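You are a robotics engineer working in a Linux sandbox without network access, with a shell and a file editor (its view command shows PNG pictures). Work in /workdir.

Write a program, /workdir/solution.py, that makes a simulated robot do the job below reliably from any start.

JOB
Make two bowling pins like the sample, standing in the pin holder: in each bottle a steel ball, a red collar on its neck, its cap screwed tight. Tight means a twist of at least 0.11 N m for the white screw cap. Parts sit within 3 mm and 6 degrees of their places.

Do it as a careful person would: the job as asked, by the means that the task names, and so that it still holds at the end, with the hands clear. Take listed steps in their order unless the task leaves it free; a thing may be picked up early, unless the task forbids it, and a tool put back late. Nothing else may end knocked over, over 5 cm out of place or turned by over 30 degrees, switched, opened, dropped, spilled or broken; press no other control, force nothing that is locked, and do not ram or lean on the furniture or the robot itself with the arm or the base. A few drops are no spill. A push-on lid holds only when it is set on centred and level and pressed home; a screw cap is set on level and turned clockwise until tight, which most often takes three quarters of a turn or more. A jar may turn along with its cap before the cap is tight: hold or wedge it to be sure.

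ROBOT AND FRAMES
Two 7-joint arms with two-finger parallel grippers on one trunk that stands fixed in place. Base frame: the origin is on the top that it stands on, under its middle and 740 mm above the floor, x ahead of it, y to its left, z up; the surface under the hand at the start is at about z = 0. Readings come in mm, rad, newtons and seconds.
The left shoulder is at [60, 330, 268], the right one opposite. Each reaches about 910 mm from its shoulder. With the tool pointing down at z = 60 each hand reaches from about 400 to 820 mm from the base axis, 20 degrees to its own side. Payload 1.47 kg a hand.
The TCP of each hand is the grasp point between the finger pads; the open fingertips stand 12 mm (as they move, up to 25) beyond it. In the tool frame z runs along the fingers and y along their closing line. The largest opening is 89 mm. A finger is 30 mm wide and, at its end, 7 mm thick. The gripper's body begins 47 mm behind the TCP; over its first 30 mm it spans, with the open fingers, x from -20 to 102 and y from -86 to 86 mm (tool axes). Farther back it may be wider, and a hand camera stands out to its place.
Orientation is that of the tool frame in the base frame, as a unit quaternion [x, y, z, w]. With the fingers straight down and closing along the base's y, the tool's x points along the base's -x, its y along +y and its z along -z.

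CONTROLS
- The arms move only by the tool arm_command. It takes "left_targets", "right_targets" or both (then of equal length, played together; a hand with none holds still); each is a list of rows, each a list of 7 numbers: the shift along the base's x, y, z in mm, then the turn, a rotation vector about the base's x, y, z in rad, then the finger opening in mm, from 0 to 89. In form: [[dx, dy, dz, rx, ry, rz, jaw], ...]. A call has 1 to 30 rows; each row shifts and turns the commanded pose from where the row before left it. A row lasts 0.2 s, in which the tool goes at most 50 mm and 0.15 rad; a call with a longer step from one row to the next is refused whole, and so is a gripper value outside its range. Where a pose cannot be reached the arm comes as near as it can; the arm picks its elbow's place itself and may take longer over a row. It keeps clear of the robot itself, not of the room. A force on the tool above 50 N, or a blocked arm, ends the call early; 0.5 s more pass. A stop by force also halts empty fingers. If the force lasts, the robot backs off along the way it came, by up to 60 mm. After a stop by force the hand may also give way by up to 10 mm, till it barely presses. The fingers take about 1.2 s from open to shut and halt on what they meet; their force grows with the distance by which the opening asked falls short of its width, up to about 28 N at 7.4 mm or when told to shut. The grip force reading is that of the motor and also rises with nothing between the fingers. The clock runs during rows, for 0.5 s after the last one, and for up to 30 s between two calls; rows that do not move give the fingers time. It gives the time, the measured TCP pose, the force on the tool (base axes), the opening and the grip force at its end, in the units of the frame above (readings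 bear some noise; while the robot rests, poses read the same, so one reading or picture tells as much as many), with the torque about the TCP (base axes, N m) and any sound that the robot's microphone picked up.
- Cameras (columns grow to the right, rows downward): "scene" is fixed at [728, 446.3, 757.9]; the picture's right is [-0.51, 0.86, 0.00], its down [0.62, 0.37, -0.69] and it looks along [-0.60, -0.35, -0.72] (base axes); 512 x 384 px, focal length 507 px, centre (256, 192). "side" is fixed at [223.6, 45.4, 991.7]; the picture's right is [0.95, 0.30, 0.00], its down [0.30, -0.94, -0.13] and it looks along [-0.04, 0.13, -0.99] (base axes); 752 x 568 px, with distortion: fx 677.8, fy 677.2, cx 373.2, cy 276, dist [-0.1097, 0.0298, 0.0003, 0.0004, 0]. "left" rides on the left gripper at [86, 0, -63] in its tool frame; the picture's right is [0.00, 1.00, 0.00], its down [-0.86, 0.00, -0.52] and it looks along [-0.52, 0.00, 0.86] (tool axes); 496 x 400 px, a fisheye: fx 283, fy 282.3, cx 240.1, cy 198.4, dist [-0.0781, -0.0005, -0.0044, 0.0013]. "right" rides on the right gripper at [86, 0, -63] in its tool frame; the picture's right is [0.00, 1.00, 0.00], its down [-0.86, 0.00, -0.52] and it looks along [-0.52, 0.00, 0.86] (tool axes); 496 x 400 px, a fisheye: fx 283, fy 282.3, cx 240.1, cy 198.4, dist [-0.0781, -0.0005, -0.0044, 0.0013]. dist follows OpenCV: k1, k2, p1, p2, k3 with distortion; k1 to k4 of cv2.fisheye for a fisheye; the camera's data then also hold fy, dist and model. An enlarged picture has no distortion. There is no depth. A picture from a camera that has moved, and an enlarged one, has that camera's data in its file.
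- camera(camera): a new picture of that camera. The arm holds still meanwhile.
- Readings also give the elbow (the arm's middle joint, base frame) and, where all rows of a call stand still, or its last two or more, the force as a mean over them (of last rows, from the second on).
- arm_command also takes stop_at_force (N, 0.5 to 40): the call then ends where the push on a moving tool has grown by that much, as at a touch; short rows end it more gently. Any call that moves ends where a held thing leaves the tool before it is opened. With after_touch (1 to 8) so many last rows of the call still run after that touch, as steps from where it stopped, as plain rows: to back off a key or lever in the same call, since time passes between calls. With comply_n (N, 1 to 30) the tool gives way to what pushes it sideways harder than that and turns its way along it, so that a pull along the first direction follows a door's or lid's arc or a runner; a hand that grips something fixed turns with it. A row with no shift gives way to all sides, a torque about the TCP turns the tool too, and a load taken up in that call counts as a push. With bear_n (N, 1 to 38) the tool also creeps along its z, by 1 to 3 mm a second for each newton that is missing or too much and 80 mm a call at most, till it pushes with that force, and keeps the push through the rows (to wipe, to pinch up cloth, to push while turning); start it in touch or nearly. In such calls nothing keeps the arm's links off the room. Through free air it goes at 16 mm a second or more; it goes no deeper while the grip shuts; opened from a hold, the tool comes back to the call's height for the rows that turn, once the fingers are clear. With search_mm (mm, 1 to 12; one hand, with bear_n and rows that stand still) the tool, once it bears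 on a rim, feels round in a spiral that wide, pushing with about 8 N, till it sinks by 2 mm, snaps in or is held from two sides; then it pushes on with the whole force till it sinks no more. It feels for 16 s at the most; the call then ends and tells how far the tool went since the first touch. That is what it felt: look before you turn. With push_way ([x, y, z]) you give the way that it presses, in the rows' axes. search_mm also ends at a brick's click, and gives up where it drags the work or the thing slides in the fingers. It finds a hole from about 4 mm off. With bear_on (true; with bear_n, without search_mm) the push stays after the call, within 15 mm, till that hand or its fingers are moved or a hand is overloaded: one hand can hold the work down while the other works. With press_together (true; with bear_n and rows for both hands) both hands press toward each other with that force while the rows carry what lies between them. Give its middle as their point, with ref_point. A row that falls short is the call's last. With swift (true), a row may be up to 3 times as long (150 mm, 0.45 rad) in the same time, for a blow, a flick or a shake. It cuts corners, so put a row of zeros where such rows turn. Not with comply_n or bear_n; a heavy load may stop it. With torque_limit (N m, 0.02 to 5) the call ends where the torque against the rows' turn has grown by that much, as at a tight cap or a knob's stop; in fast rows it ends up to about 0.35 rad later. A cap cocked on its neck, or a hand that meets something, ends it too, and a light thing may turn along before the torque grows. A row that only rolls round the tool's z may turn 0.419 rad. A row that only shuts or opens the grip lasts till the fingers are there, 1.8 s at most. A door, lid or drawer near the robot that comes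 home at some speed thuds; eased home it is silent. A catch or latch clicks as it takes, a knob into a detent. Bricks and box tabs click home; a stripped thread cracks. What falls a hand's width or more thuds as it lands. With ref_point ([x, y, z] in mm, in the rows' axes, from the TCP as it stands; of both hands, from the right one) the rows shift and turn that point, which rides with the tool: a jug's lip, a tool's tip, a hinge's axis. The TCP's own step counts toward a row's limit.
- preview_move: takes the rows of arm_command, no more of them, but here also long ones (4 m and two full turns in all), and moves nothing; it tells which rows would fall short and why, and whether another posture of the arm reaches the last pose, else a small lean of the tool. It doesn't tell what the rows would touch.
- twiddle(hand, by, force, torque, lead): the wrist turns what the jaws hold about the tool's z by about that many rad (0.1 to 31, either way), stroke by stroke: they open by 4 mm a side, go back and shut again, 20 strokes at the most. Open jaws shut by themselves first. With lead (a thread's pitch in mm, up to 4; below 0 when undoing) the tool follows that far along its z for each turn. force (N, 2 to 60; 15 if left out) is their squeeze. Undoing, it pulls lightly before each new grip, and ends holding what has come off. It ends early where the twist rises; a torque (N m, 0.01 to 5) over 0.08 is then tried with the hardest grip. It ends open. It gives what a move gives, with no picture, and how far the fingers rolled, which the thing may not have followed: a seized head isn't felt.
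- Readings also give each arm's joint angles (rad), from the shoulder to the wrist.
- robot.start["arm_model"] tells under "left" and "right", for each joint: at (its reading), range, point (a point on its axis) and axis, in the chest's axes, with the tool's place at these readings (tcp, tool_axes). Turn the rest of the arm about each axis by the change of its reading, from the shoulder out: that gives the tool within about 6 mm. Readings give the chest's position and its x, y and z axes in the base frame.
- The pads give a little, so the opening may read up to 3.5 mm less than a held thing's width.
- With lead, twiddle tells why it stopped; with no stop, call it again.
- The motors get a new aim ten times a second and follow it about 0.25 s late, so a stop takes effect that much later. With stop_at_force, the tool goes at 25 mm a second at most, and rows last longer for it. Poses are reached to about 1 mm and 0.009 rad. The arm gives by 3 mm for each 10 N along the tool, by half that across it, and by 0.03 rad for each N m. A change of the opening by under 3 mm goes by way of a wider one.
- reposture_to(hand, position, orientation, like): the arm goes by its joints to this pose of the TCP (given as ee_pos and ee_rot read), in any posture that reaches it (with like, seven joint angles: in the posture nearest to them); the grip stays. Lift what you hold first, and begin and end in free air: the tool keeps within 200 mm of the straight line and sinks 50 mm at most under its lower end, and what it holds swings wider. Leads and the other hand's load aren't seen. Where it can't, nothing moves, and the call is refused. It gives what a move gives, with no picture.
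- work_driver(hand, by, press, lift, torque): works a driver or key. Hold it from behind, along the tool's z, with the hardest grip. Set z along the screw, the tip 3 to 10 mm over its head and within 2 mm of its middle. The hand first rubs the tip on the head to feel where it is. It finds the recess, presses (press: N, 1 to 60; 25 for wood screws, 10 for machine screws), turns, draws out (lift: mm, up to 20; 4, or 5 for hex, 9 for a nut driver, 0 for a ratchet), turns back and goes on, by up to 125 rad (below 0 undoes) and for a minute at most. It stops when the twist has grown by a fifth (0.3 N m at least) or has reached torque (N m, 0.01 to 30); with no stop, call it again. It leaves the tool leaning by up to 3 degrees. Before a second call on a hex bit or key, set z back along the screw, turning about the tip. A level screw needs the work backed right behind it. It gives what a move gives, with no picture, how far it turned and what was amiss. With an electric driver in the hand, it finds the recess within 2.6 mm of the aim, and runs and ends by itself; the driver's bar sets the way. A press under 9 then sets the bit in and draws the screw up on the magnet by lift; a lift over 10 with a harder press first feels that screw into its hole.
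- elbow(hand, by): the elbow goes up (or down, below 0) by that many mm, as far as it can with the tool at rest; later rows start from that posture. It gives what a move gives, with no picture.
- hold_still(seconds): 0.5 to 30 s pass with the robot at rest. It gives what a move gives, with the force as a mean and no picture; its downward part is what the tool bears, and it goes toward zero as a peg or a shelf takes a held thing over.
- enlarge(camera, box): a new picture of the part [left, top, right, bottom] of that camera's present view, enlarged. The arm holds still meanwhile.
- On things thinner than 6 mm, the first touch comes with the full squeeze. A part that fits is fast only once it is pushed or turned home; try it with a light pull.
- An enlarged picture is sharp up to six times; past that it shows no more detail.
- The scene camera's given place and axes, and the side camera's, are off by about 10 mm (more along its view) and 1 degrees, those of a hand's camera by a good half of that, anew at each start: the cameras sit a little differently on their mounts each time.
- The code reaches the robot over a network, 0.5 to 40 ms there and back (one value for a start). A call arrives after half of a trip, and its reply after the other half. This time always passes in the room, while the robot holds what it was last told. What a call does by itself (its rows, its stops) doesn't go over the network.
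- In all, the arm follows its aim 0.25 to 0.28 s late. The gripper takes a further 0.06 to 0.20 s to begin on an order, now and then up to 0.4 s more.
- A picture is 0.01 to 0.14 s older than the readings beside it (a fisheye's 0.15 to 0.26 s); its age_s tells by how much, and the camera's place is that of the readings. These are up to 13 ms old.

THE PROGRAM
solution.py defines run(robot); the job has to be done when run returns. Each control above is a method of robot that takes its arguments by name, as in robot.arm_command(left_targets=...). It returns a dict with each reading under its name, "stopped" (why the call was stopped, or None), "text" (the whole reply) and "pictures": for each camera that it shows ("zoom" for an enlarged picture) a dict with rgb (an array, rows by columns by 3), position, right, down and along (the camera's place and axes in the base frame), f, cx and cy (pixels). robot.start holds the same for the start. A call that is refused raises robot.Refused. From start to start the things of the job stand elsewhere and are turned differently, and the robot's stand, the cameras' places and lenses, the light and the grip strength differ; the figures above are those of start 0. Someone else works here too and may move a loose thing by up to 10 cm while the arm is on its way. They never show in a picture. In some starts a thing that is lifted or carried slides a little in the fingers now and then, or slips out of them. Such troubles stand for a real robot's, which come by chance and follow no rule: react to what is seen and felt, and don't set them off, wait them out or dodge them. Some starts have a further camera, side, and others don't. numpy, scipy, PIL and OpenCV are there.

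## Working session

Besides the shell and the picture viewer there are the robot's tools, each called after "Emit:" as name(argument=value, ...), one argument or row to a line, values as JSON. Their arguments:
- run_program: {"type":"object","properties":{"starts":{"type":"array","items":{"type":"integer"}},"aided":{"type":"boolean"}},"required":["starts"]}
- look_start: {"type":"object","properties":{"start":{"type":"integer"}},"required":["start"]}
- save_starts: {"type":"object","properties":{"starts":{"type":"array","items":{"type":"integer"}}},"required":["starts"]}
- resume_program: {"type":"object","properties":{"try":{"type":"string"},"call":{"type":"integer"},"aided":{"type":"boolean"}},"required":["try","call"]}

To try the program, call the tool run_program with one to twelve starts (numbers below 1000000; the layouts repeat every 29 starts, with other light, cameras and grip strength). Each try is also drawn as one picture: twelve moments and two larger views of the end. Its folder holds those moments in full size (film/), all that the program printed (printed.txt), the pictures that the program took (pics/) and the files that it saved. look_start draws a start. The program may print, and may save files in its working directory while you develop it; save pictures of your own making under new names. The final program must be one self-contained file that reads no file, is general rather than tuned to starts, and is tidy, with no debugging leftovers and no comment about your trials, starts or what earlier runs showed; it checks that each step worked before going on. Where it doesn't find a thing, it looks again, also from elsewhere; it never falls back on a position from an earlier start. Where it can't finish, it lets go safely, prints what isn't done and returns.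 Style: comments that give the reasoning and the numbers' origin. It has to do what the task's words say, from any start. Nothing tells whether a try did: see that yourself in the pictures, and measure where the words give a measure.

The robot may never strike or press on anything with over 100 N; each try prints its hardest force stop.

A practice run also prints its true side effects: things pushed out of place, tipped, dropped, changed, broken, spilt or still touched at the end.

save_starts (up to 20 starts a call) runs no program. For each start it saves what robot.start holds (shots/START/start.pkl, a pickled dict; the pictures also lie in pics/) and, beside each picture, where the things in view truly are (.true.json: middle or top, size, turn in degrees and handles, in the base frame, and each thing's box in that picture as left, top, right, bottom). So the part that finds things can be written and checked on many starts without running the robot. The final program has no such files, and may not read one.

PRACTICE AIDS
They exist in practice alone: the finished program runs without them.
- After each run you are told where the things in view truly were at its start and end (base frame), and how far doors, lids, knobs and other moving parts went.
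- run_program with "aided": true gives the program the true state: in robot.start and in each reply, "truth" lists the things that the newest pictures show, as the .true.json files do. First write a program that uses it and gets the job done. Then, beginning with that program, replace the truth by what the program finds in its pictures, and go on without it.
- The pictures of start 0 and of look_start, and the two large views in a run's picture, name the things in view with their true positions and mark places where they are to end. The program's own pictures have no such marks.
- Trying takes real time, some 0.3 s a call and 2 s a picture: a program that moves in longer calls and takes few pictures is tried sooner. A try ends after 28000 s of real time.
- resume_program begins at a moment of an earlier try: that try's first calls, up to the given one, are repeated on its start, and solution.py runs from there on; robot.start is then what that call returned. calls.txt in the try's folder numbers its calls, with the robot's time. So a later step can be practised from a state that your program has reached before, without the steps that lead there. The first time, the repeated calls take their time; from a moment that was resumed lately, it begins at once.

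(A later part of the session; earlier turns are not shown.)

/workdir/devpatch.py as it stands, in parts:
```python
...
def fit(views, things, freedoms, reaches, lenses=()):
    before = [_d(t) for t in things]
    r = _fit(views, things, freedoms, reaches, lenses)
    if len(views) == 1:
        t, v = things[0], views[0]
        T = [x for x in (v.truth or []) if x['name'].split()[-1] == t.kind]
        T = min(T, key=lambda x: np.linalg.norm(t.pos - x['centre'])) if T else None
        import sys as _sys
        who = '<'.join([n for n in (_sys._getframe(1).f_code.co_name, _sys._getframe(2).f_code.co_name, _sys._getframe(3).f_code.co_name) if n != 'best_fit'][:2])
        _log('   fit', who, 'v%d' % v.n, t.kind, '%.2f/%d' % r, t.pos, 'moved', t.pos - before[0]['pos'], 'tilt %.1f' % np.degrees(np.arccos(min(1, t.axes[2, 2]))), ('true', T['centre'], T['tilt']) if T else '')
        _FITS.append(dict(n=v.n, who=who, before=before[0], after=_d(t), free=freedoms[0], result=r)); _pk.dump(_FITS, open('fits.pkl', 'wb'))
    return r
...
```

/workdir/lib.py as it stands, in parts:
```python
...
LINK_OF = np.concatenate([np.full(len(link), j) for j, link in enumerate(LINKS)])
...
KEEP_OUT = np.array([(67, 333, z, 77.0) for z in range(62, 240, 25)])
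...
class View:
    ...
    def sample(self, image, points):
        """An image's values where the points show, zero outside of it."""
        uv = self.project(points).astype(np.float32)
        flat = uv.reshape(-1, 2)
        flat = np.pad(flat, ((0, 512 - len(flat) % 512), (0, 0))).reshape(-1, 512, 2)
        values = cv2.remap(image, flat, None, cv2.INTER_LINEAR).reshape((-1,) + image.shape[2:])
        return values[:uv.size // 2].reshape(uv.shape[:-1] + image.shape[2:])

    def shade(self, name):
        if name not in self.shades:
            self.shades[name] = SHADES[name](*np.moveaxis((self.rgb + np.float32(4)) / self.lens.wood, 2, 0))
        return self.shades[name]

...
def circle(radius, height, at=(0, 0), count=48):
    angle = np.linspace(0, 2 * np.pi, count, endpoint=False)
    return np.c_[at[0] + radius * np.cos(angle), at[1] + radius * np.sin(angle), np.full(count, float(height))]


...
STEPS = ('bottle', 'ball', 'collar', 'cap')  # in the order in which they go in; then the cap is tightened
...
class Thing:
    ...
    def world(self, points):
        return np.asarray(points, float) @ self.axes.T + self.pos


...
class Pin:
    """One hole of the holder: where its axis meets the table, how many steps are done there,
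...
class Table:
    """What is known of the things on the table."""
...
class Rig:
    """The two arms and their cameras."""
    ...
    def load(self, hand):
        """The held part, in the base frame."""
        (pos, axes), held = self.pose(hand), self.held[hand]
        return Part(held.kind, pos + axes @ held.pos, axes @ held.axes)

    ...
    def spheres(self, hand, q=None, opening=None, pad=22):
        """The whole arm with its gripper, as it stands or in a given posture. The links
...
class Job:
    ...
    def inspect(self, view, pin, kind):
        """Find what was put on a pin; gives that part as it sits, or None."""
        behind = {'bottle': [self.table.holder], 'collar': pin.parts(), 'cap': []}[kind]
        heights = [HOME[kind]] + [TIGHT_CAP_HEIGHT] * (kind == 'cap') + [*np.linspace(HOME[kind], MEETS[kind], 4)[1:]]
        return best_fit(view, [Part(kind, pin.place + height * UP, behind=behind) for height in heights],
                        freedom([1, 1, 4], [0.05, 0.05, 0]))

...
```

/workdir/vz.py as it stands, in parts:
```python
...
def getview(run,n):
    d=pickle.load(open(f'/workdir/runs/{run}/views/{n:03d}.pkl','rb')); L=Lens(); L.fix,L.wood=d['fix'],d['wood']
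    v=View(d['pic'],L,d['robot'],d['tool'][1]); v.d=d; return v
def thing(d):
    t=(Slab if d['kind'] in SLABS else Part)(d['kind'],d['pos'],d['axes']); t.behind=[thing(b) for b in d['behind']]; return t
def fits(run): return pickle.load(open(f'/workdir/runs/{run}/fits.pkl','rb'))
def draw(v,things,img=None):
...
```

```bash
cd /workdir; grep "#13[0-4] " runs/047_start166/log.txt | sed "s/('true', /(/; s/  */ /g; s/ Tz.* w / w /" | cut -c1-330;  python3 - <<'E'
import pickle
from lib import *
Q=pickle.load(open('/workdir/runs/047_start166/readings.pkl','rb'))
for q in Q:
    if q['n'] in (131,): print(q['text'][:300])
    if q['n']==133:
        class R: start=dict(q,pictures={})
        t=Table(); rig=Rig(R,t)
        a=rig.spheres('right',pad=0); b=rig.spheres('left',pad=0)
        D=cdist(a[:,:3],b[:,:3])-a[:,3:]-b[:,3]; i,j=np.unravel_index(D.argmin(),D.shape); print(D.min(),i,len(LINK_OF),a[i].round(),b[j].round())
        n=len(LINK_OF); D=cdist(a[n:,:3],KEEP_OUT[:,:3])-77-a[n:,3:]/4; print(D.min(), q['right_ee_rot'],q['right_joint angles'], q['left_joint angles'])
E
python3 vz.py 2 047_start166:25 047_start160:50
```

```text
 406 210 #130 fit measure<take v25 collar 0.97/108 [168.1 300.5 5. ] moved [-1.4 -0.5 0. ] tilt 0.0 ([169.0, 301.0, 5.0], 0)
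 407 212 #132 arm r 3 [179.9, 304.2, 77.4] F [0.8, 0.3, -0.1] w 57.6 q7 0.942 
 409 214 #133 arm r 12 {'stop_at_force': 6.0} [174.3, 301.6, 52.1] F [-0.4, 0.5, 0.4] w 57.6 q7 0.939 ["right hand out of reach, approached as far as the arm can: row 7 (row 7: the arm would meet the robot's body; short by 4.0 mm and 0.0 rad)"]
 409 214 #133 SETBACK in take the fingers met something on their way to the collar
 409 214 #133 SETBACK in advance the fingers met something on their way to the collar
 409 214 #133 clear_away
 412 217 #134 arm r 15 {'stop_at_force': 15} [188.9, 306.0, 109.0] F [0.5, -0.1, -0.3] w 57.6 q7 0.941 
29.754142541298165 68 47 [150. 328.  38.   4.] [ 60. 330.   0.  64.]
8.281290735494395 [0.98, 0.152, -0.128, 0.02] [1.271, 0.911, 0.079, 1.185, 0.171, 1.19, 0.939] [-2.677, 0.059, 1.983, 1.902, -0.012, 1.248, 2.56]
[(400, 496, 3), (496, 496, 3)]
```

View /workdir/v/m.png

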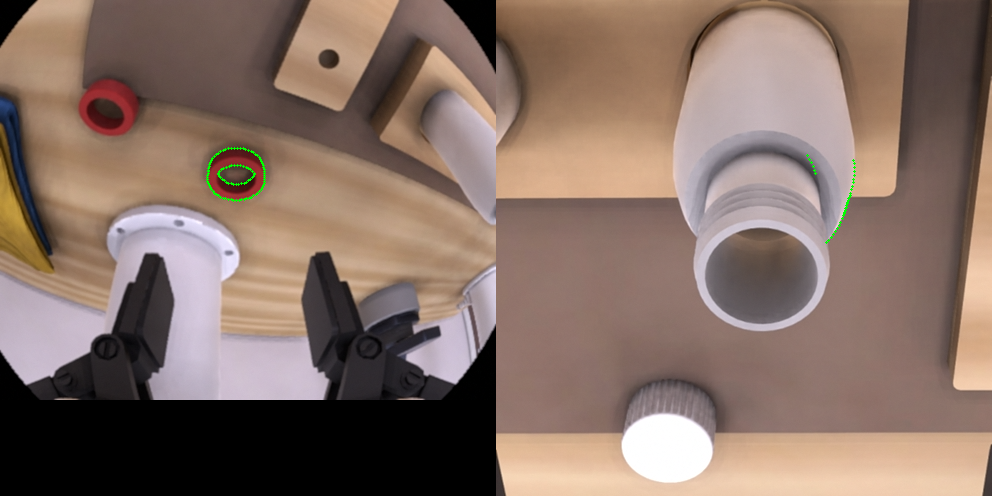

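```bash
cd /workdir; cat > t51.py <<'E'
# inspect on saved views: the part that is there, and the next ones, which are not
from vz import *; import lib, collections
res=collections.defaultdict(list); last=[None]
f0=lib.fit
def f(views,things,*a): 
    r=f0(views,things,*a); things[0].r=r; return r
lib.fit=f
for run in sorted(os.path.basename(r) for r in glob.glob('runs/04[0167]_*'))[int(sys.argv[1])::int(sys.argv[2])]:
    if not os.path.exists(f'runs/{run}/fits.pkl'): continue
    seen=set()
    for F in fits(run):
        if not F['who'].startswith('inspect') or F['n'] in seen: continue
        seen.add(F['n']); v=getview(run,F['n']); k=F['before']['kind']; place=F['before']['pos']*[1,1,0]
        job=Job.__new__(Job); job.table=Table(); job.table.slabs=[None,thing(F['before']['behind'][0]) if k=='bottle' else None]
        for kk in {'bottle':['bottle','collar','cap'],'collar':['collar','cap'],'cap':['cap']}[k]:
            pin=Pin(1,place,STEPS.index(kk)); p=job.inspect(v,pin,kk)
            if p:
                red=v.sample(v.shade('red'),p.world(circle(15.5,5))).mean()
                top=np.percentile(v.sample(v.shade('light'),np.vstack([p.world(circle(r,9.5)) for r in (3,6,9,12)])),[10,90])
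                x=(p.r[0],p.r[1],p.pos[2],np.degrees(p.tilt),red,top[0]/top[1])
            else: x=(0,)*6
            res[kk,k==kk].append(x)
for k in sorted(res):
    a=np.array(res[k]); b=a[a[:,1]>0]; print(k,len(a),len(b),*([np.percentile(b,q,axis=0).round(2).tolist() for q in (0,5,95,100)] if len(b) else []))
E
(OMP_NUM_THREADS=1 python3 t51.py 0 2 > /tmp/a.txt & OMP_NUM_THREADS=1 python3 t51.py 1 2 > /tmp/b.txt; wait); cat /tmp/a.txt /tmp/b.txt
```

```text
('bottle', True) 46 46 [0.96, 330.0, 66.73, 0.05, 0.0, 0.41] [0.99, 338.0, 66.89, 0.09, 0.0, 0.44] [1.0, 375.5, 69.39, 0.55, 0.0, 0.69] [1.0, 382.0, 69.77, 0.68, 0.0, 0.72]
('cap', False) 90 11 [0.67, 124.0, 118.86, 5.06, 0.76, 0.31] [0.68, 144.0, 119.2, 5.39, 0.76, 0.31] [0.99, 164.0, 128.21, 22.83, 0.97, 0.4] [0.99, 164.0, 128.54, 24.34, 0.97, 0.42]
('cap', True) 132 132 [0.95, 124.0, 116.12, 0.01, 0.0, 0.74] [0.98, 166.55, 116.88, 0.15, 0.0, 0.86] [1.0, 169.0, 123.56, 2.85, 0.0, 1.0] [1.0, 171.0, 124.0, 3.26, 0.0, 1.0]
('collar', False) 46 0
('collar', True) 44 44 [0.95, 60.0, 99.96, 0.02, 0.52, 0.21] [0.99, 61.15, 100.04, 0.11, 0.67, 0.28] [1.0, 125.2, 102.14, 1.04, 0.73, 0.59] [1.0, 130.0, 102.58, 1.35, 0.77, 0.67]
('bottle', True) 46 44 [0.94, 328.0, 67.0, 0.07, 0.0, 0.43] [0.97, 336.45, 67.29, 0.17, 0.0, 0.48] [1.0, 380.7, 69.1, 0.63, 0.0, 0.74] [1.0, 388.0, 69.32, 0.76, 0.0, 0.93]
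('cap', False) 86 12 [0.51, 164.0, 118.93, 3.18, 0.0, 0.29] [0.58, 164.0, 120.29, 3.28, 0.0, 0.31] [1.0, 168.0, 126.04, 20.25, 1.0, 0.9] [1.0, 168.0, 126.35, 20.89, 1.0, 0.96]
('cap', True) 117 117 [0.76, 164.0, 116.4, 0.05, 0.0, 0.8] [0.96, 168.0, 117.08, 0.13, 0.0, 0.87] [1.0, 169.0, 123.48, 2.63, 0.0, 1.0] [1.0, 172.0, 125.32, 11.73, 0.0, 1.0]
('collar', False) 46 1 [0.88, 33.0, 87.92, 9.33, 0.0, 0.66] [0.88, 33.0, 87.92, 9.33, 0.0, 0.66] [0.88, 33.0, 87.92, 9.33, 0.0, 0.66] [0.88, 33.0, 87.92, 9.33, 0.0, 0.66]
('collar', True) 40 39 [0.92, 36.0, 90.25, 0.06, 0.0, 0.23] [0.98, 59.0, 99.67, 0.1, 0.67, 0.25] [1.0, 116.0, 101.91, 1.14, 0.83, 0.61] [1.0, 120.0, 102.03, 11.97, 0.85, 0.74]
```

```bash
cd /workdir && ls && wc -l src/*.py && cat src/g_job.py
```

```text
__pycache__
build.py
calib.pkl
dev.py
devpatch.py
domes.pkl
dry.py
dryall.sh
ds.py
dv.py
ed.py
exp1.py
expo.py
fake.py
k0.py
kin.py
lg.sh
lib.py
map.pkl
mont.py
pics
pr.sh
pv.py
runs
shots
show.py
solution.py
src
start0
sv.py
svc.pkl
t1.py
t10.py
t11.py
t12.py
t13.py
t14.py
t15.py
t16.py
t17.py
t18.py
t19.py
t2.py
t20.py
t21.py
t22.py
t23.py
t24.py
t25.py
t26.py
t27.py
t28.py
t29.py
t3.py
t30.py
t31.py
t32.py
t33.py
t34.py
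t35.py
t36.py
t37.py
t38.py
t39.py
t4.py
t40.py
t41.py
t42.py
t43.py
t44.py
t45.py
t46.py
t47.py
t48.py
t49.py
t5.py
t50.py
t51.py
t6.py
t7.py
t8.py
t9.py
tr.py
v
vz.py
   53 src/a_head.py
  305 src/b_arm.py
  263 src/c_camera.py
  372 src/d_find.py
  174 src/e_rig.py
  237 src/f_plan.py
  409 src/g_job.py
 1813 total
# ---------------------------------------------------------------- the job

# Where each hand looks from: the TCP's place, its yaw and its lean (degrees). Together they show
# all the table within reach from several sides, also round the robot's foot and the post.
SURVEY = {
    'right': [((230, -20, 290), 0, 0), ((290, 40, 300), 80, -15), ((330, 120, 280), 180, 10),
              ((250, 150, 290), -90, -15), ((430, 20, 290), 180, -15)],
    'left': [((320, 250, 290), 0, -15), ((310, 380, 290), 60, 0), ((340, 470, 280), 180, 10),
             ((260, 520, 290), -90, -15), ((430, 270, 290), 180, -15)]}
LOOK_GAP = 32.0  # a held part is aimed from this far above its place, so that the camera sees both
# N m. The task asks for 0.11; the mean of three readings scatters by 0.01, and weak pads slip at about 0.2.
TIGHT = 0.15
ASKEW = 6.5  # a part that has missed its place is 11 mm too high or more; heights show up to 3 mm off
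NEARBY = np.vstack([np.zeros(3), circle(5, 0, count=6), circle(10, 0, count=10)])  # a fit finds its way from 3 mm off
ATTEMPTS = 14


class Job:
    def __init__(self, robot):
        self.table = Table()
        self.rig = Rig(robot, self.table)
        self.failed = []  # the tool poses of grips that did not get their part up

    def survey(self, vary):
        """Look the table over with both hand cameras. A later round varies the views' places and turns."""
        rig, views = self.rig, []
        self.table.known = False
        for hand, stations in SURVEY.items():
            rig.park(OTHER[hand])
            space = rig.space(hand, rig.width(hand))
            found = [best_posture(space, [(place + vary * np.array([25.0, 40, 0]), tool_down(*np.radians([yaw + 25 * vary, lean])))])
                     for place, yaw, lean in stations]
            goals = [q[0] for _, q in filter(None, found)]
            while goals:
                rig.travel(hand, goals.pop(int(np.argmin([abs(q - rig.joints(hand)).max() for q in goals]))))
                views.append(rig.look(hand))
        self.table.update(views)

    def take(self, plan):
        """Go to a loose part, measure it from close by, and lift it. Gives False where the
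        robot will not make that grip."""
        rig, part, hand, grip = self.rig, plan.part, plan.hand, plan.grip
        self.failed.append(grip.on(part))
        rig.park(OTHER[hand])
        rig.grip(hand, grip.opening)
        rig.travel(hand, plan.posture)
        # A ball mirrors the table along its rim, so less of its outline shows.
        if self.table.measure([rig.look(hand)], part, (6, 4, 3, 2)) < (0.25 if part.kind == 'ball' else 0.45):
            raise Setback(f'the {part.kind} is no longer where it was seen')
        if part.kind == 'ball':
            guess = Part('ball', part.pos)
            part.pos = (best_fit(rig.look(hand, part.solids()[0]), [guess], freedom([3, 3, 0], [0, 0, 0])) or part).pos
        pos, axes = grip.on(part)
        if not rig.reaches(hand, pos - axes[:, 2]):
            return False
        rig.move(hand, pos - (50 if part.kind != 'bottle' else 70) * axes[:, 2], axes)
        if not rig.feel(hand, pos - 2 * axes[:, 2], axes, TOUCH):
            raise Setback(f'the fingers met something on their way to the {part.kind}')
        rig.align(hand, pos, 0.9)
        held = grip.holding(part.kind)
        held.pos += (pos - rig.pose(hand)[0]) @ axes * [1, 0, 1]
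        self.clasp(hand, part.kind)
        rig.held[hand] = held
        self.table.loose.remove(part)
        rig.feel(hand, pos + LIFT * UP, None, 15)
        self.failed.pop()
        rig.move(hand, pos - APPROACH * axes[:, 2])
        return True

    def clasp(self, hand, kind):
        """Shut the fingers on a part; its width tells that they have it. The pads give by up to 3.5 mm."""
        self.rig.grip(hand, 0)
        if not -4.5 < self.rig.width(hand) - 2 * RADIUS[kind] < 2:
            raise Setback(f'the {hand} hand did not get hold of the {kind}')

    def let_go(self, hand):
        """Open and draw back. A falling ball can kick the light bottle out of its hole, so at
        first the fingers open only just enough for it, and stay over the bottle's rim."""
        rig, width = self.rig, self.rig.width(hand)
        kind, rig.held[hand] = rig.held[hand].kind, None
        if kind == 'ball':
            rig.grip(hand, width + 3.6)
            rig.call('hold_still', seconds=1)
        rig.grip(hand, width + RELEASE)
        pos, axes = rig.pose(hand)
        rig.move(hand, pos - 35 * axes[:, 2] + 4 * UP, step=12)
        rig.move(hand, withdrawn(pos, axes))

    def plan_aside(self, hand, held, without=()):
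        """The cost and posture for standing a held part on a free spot, and that seat."""
        for spot in self.table.free_spots():
            seat = spot + HALF_HEIGHT[held.kind] * UP
            plan = plan_setting(self.rig, hand, held, seat + 2 * UP, 60, without)
            if plan:
                return *plan, seat
        return None

    def set_aside(self, hand, planned=None):
        rig, held = self.rig, self.rig.held[hand]
        plan = self.plan_aside(hand, held) or planned
        if plan is None:
            raise Setback(f'there is no room to put the {held.kind} down')
        rig.park(OTHER[hand])
        rig.travel(hand, *plan[1])
        pos = rig.pose(hand)[0] + plan[2] - rig.load(hand).pos
        rig.feel(hand, pos + 6 * UP, None, TOUCH)
        rig.press(hand, pos[2] - 15)
        self.table.loose.append(Part(held.kind, np.r_[rig.load(hand).pos[:2], plan[2][2]]))
        self.let_go(hand)

    def first_plan(self, parts, onward):
        """The first of the parts that a hand can take and set down again, and how. In a tight
        corner only a finer search finds a grip."""
        for step, part in itertools.product((18, 6), parts):
            plan = plan_taking(self.rig, part, step, lambda hand, held: onward(hand, held, [part]), self.failed)
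            if plan:
                return plan
        return None

    def fetch(self, kind, pin):
        """Take up a part of that kind, with a hand that can bring it to the pin. Where no grip
        allows that, the part or one of its neighbours is first moved to a free spot."""
        table, unmoved = self.table, list(self.table.loose)
        for _ in range(8):
            parts = sorted((part for part in table.loose if part.kind == kind), key=lambda part: -pin.side * table.side(part))
            if not parts:
                raise Setback(f'no {kind} was found')
            plan = self.first_plan(parts, lambda hand, held, without: self.plan_fitting(hand, held, pin, without))
            if plan:
                if self.take(plan):
                    return plan
                continue
            gaps = {other: min(flat_gap(other.pos, part.pos) for part in parts) for other in unmoved}
            plan = self.first_plan(sorted((other for other in unmoved if gaps[other] < 110), key=gaps.get), self.plan_aside)
            if plan is None:
                break
            if self.take(plan):
                unmoved.remove(plan.part)
                self.set_aside(plan.hand, plan.onward)
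        raise Setback(f'no hand can get at the {kind}')

    def plan_fitting(self, hand, held, pin, without=()):
        hover = MEETS[held.kind] + LOOK_GAP - HOME[held.kind]
        return plan_setting(self.rig, hand, held, pin.part(held.kind).pos, hover, [pin, *without], aimed=True)

    def locate(self, view, pin, covers=()):
        """Measure where a pin, or its empty hole, stands; parts that may hide it are given. Gives the
        height at which it shows: the cameras' places are only known to about 2 mm along their view."""
        table = self.table
        old = table.holder if pin.done == 0 else pin.part('bottle')
        behind = [*covers, *(part for other in table.pins for part in other.parts() if other is not pin or part.kind != 'bottle')]
        behind += [table.holder] * (pin.done > 0)
        new = best_fit(view, [type(old)(old.kind, old.pos + shift, old.axes, behind) for shift in NEARBY],
                       freedom([4, 4, 3], [0, 0, 0.02]))
        if new is None:
            raise Setback(f'the {old.kind} is no longer where it was seen')
        if pin.done == 0:
            table.slabs[1] = Slab(new.kind, new.pos * [1, 1, 0], new.axes)
        pin.place = table.hole(pin) if pin.done == 0 else new.pos * [1, 1, 0]
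        return new.pos[2]

    def aim(self, hand, pin):
        """Measure the held part and its place in one picture, so that the camera's errors cancel.
        The pads centre a part between them; along them it may have slid or tipped."""
        rig = self.rig
        part, (pos, axes) = rig.load(hand), rig.pose(hand)
        level = MEETS[part.kind] - HALF_HEIGHT[part.kind]
        view = rig.look(hand, np.vstack(part.solids() + [circle(26, z, pin.place) for z in (level, max(level - 35, 24))]))
        seen = best_fit(view, [Part(part.kind, part.pos + axes @ slide, part.axes) for slide in NEARBY[:, [0, 2, 1]]],
                        freedom([3, 0.5, 3], [0, 0.1 * (part.kind != 'ball'), 0], axes))
        if seen:
            rig.held[hand] = Part(part.kind, (seen.pos - pos) @ axes, axes.T @ seen.axes)
        self.locate(view, pin, [rig.load(hand)])

    def hook(self, hand, pin, axes):
        """A collar or cap fits its neck to under a millimetre, finer than the arm moves. So it is
        tipped, its low edge dipped beside the neck and drawn against it, and only then set level.
        The bottle gives by that millimetre or two, and so centres itself in the bore."""
        rig, held, aslant = self.rig, self.rig.held[hand], tipped(axes)
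        low = unit(aslant @ held.axis * [1, 1, 0])
        edge = held.pos + BORE * low @ axes - HALF_HEIGHT[held.kind] * held.axis
        rim = pin.place + (HOME['bottle'] + HALF_HEIGHT['bottle']) * UP + NECK_RADIUS * low
        rig.move(hand, rim + 3.5 * low + 7 * UP - aslant @ edge, aslant, step=15)
        rig.align(hand, rim + 3.5 * low + 3 * UP - aslant @ edge, 0.7)
        for out, depth, turned in ((3.5, 3, aslant), (-1.2, 3, aslant), (-1.2, 3.5, axes), (BORE - NECK_RADIUS, 6, axes)):
            rig.feel(hand, rim + out * low - depth * UP - turned @ edge, turned, TOUCH)

    def fit_in(self, hand, pin, planned):
        """Lower the held part to its place. The height at which it bears tells whether it went home."""
        rig = self.rig
        kind, plan = rig.held[hand].kind, self.plan_fitting(hand, rig.held[hand], pin) or planned
        rig.travel(hand, *np.roll(plan[1], -pin.setbacks, axis=0))  # after a setback, from another side
        above = rig.pose(hand)
        for _ in range(5):
            self.aim(hand, pin)
            held, axes = rig.held[hand], rig.pose(hand)[1]
            axes = upright(held, np.arctan2(-axes[0, 1], axes[1, 1]))
            origin = pin.place + setting_origin(held, axes)
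            if kind in HOOKED:
                self.hook(hand, pin, axes)
            else:
                rig.move(hand, origin + (MEETS[kind] + 20) * UP, axes, step=15)
                rig.feel(hand, origin + (MEETS[kind] + 8) * UP, axes, TOUCH)
                rig.align(hand, origin + (MEETS[kind] + 5) * UP, 0.7)
            rig.press(hand, origin[2] + HOME[kind] + 0.7)
            if rig.pose(hand)[0][2] < origin[2] + HOME[kind] + 3:
                return self.let_go(hand)
            rig.feel(hand, np.r_[rig.pose(hand)[0][:2], above[0][2]], None, 15)
            rig.move(hand, *above)
        raise Setback(f'the {kind} would not go into its place')

    def inspect(self, view, pin, kind):
        """Find what was put on a pin; gives that part as it sits, or None."""
        behind = {'bottle': [self.table.holder], 'collar': pin.parts(), 'cap': []}[kind]
        heights = [HOME[kind]] + [TIGHT_CAP_HEIGHT] * (kind == 'cap') + [*np.linspace(HOME[kind], MEETS[kind], 4)[1:]]
        return best_fit(view, [Part(kind, pin.place + height * UP, behind=behind) for height in heights],
                        freedom([1, 1, 4], [0.05, 0.05, 0]))

    def holds_ball(self, pin):
        """Look straight down the bottle's neck. The floor is evenly dull, its light varying by
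        a third; a ball shines more than twice as brightly as the shadow round it."""
        hand, posture = plan_looking(self.rig, pin.place, -0.4, 265)
        self.rig.park(OTHER[hand])
        self.rig.travel(hand, posture)
        view = self.rig.look(hand, circle(14, 124, pin.place))
        self.locate(view, pin)
        inside = np.vstack([circle(radius, 124, pin.place) for radius in np.arange(1, 7.6, 0.25)])
        dark, bright = np.percentile(view.sample(view.shade('light'), inside), [4, 85])
        return bright > 1.7 * dark

    def is_home(self, pin, kind, hand=None):
        """Check a step by sight. A part that sits askew counts as a loose one, to be taken up again."""
        if kind == 'ball':
            return self.holds_ball(pin)
        if hand is None:
            hand, posture = plan_looking(self.rig, pin.place, 0, 265)
            self.rig.park(OTHER[hand])
            self.rig.travel(hand, posture)
        part = self.inspect(self.rig.look(hand, pin.outline(20 if kind == 'bottle' else 85)), pin, kind)
        if part and part.pos[2] < HOME[kind] + ASKEW:
            return flat_gap(part.pos, pin.place) < 5
        self.table.loose += [part] if part else []
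        return False

    def twist(self, hand, pin):
        """The torque with which a hand turns a cap clockwise: the mean of what both wrists feel about the pin's axis."""
        felt = {h: self.rig.last[h + '_ft_torque'][2] + np.cross(self.rig.pose(h)[0] - pin.place, self.rig.force(h))[2] / 1000
                for h in HANDS}
        return (felt[hand] - felt[OTHER[hand]]) / 2

    def turn(self, hand, pin, angle, step, **options):
        """Turn the tool clockwise about the pin's axis; gives the angle that it really turned by."""
        rig = self.rig
        (pos, axes), count = rig.pose(hand), int(np.ceil(angle / step))
        rig.rows(hand, [[0, 0, 0, 0, 0, -angle / count]] * count + [np.zeros(6)],
                 ref_point=[*map(float, (pin.place - pos)[:2]), 0.0], **options)
        return -Rotation.from_matrix(rig.pose(hand)[1] @ axes.T).as_rotvec()[2]

    def screw(self, plan, pin):
        """Turn the cap clockwise, stroke by stroke, till it is tight."""
        rig, hand, (last, first), turned = self.rig, plan.hand, plan.yaws, 0.0
        while turned < 14:  # the thread takes a turn and a half, and draws the cap down 3.3 mm a turn
            pos, axes = cap_grip(pin.place + max(TIGHT_CAP_HEIGHT, HOME['cap'] - turned / 2) * UP, first)
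            rig.grip(hand, CAP_OPENING)
            rig.move(hand, pos, axes)
            rig.align(hand, pos, 0.9)
            self.clasp(hand, 'cap')
            left, twists = first - last, []
            while left > 0.3:
                made = self.turn(hand, pin, left - 0.2, 0.14, torque_limit=0.1, bear_n=BEARING, push_way=[0, 0, -1])
                # A stop by torque lets the wrists spring back. So the cap is then turned on in
                # small plain steps, after which the twist stands and can be read.
                seated = bool(rig.last['stopped'])
                while seated and made < left:
                    made += max(0.03, self.turn(hand, pin, 0.045, 0.03))
                    twists.append(self.twist(hand, pin))
                    if sum(twists[-3:]) > 3 * TIGHT:
                        return
                    seated = twists[-1] > 0.05
                left, turned = left - max(made, 0.2), turned + max(made, 0.2)
        raise Setback('the cap did not get tight')

    def visit_cap(self, plan, pin):
        """Come down on a held pin's cap, screw it tight and go up again."""
        rig, hand, yaw = self.rig, plan.hand, np.mean(plan.yaws)
        rig.grip(hand, CAP_OPENING)
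        rig.travel(hand, plan.above)
        cap = self.inspect(rig.look(hand, pin.outline(85)), pin, 'cap')
        if cap is None:
            raise Setback('the cap is no longer on the bottle')
        pin.place = cap.pos * [1, 1, 0]
        if not rig.feel(hand, *cap_grip(pin.part('cap').pos, yaw), TOUCH):
            raise Setback('the fingers met something on their way to the cap')
        self.screw(plan, pin)
        rig.grip(hand, CAP_OPENING)
        rig.move(hand, *cap_grip(pin.part('cap').pos, yaw))
        rig.move(hand, *cap_grip(pin.part('cap').pos, yaw, OVER_CAP), step=15)

    def hold(self, plan, pin):
        """Take a pin's bottle from the side."""
        rig, hand, (pos, axes), planned = self.rig, OTHER[plan.hand], plan.hold, pin.place
        rig.park(plan.hand)
        rig.grip(hand, HOLD_OPENING)
        rig.travel(hand, plan.beside)
        self.locate(rig.look(hand, pin.outline(60)), pin)
        pos = pos + pin.place - planned
        rig.move(hand, pos - 50 * axes[:, 2], axes)
        if not rig.feel(hand, pos, axes, TOUCH):
            raise Setback('the fingers met something on their way to the bottle')
        rig.align(hand, pos, 0.5)
        self.clasp(hand, 'bottle')

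    def tighten(self, pin):
        """One hand holds the bottle from the side while the other screws its cap down."""
        rig, plan = self.rig, plan_screwing(self.rig, pin)
        if plan is None:
            raise Setback('the hands cannot both get at the pin')
        self.hold(plan, pin)
        hand = OTHER[plan.hand]
        (pos, axes), place = rig.pose(hand), pin.place
        for shift in plan.carry:
            rig.feel(hand, pos + shift, axes, 15)
        pin.place = place + (rig.pose(hand)[0] - pos) * [1, 1, 0]
        try:
            self.visit_cap(plan, pin)
        finally:  # tight or not, a pin that was lifted out goes back into its hole
            self.retreat(plan.hand)
            if plan.carry:
                for shift in plan.carry[-2::-1]:
                    rig.feel(hand, pos + shift, axes, 15)
                rig.align(hand, pos + 17 * UP, 0.7)
                rig.press(hand, pos[2] + 0.7)
                pin.place = place
        rig.grip(hand, HOLD_OPENING)
        rig.move(hand, pos - 50 * axes[:, 2], step=15)
        rig.move(hand, withdrawn(pos, axes))
        # A cocked cap gets tight too, but stays up. Its height is taken against the bottle's, from the side.
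        view = rig.look(hand, pin.outline(60))
        error, cap = self.locate(view, pin) - HOME['bottle'], self.inspect(view, pin, 'cap')
        if cap is None or error > ASKEW or cap.pos[2] - error > (TIGHT_CAP_HEIGHT + HOME['cap']) / 2:
            raise Setback('the pin is not right down in its hole, or its cap not right down on it')

    def advance(self, pin):
        """Do a pin's next step."""
        if pin.done == len(STEPS):
            self.tighten(pin)
        else:
            kind = STEPS[pin.done]
            # A part that is missing after a setback may have ended in its place all the same.
            if not (pin.setbacks and self.table.lacks(kind) and self.is_home(pin, kind)):
                plan = self.fetch(kind, pin)
                self.fit_in(plan.hand, pin, plan.onward)
                if not self.is_home(pin, kind, plan.hand):
                    raise Setback(f'the {kind} does not sit in its place')
        pin.done, pin.setbacks = pin.done + 1, 0

    def retreat(self, hand):
        """Get a hand away from the table. What it carries is first put down on a free spot."""
        rig = self.rig
        pos, axes = rig.pose(hand)
        if rig.held[hand]:
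            if pos[2] < 170:
                rig.feel(hand, pos + 50 * UP, None, 15)
            self.set_aside(hand)
        elif pos[2] < 170:
            if rig.jaw[hand] == 0:
                rig.grip(hand, min(OPEN, rig.width(hand) + RELEASE))
            rig.feel(hand, pos - 60 * axes[:, 2], None, 15)
        rig.park(hand)

    def clear_away(self):
        for hand in sorted(HANDS, key=lambda hand: -self.rig.pose(hand)[0][2]):
            self.retreat(hand)

    def unfinished(self):
        return [pin for pin in self.table.pins if pin.done <= len(STEPS)]

    def work(self, attempt):
        """Survey the table and do all that is left, both pins step by step."""
        if attempt:
            self.clear_away()
        self.survey((attempt + 1) % 3 - 1)
        while pins := [pin for pin in self.unfinished() if pin.setbacks < 4]:
            pin = min(pins, key=lambda pin: pin.done)
            try:
                self.advance(pin)
            except Setback:
                pin.setbacks += 1
                raise


def persist(robot, action, times):
    """Call action(attempt) till it goes through."""
    for attempt in range(times):
        try:
            return action(attempt)
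        except (Setback, robot.Refused) as setback:
            print('Setback:', setback)


def run(robot):
    job = Job(robot)
    persist(robot, job.work, ATTEMPTS)
    persist(robot, lambda attempt: job.clear_away(), 4)
    for pin in job.unfinished():
        left = [f'put the {kind} in' for kind in STEPS[pin.done:]] + ['tighten the cap']
        print('Not done for one pin:', ', '.join(left))
    if not job.unfinished():
        print('Both pins are made.')
```

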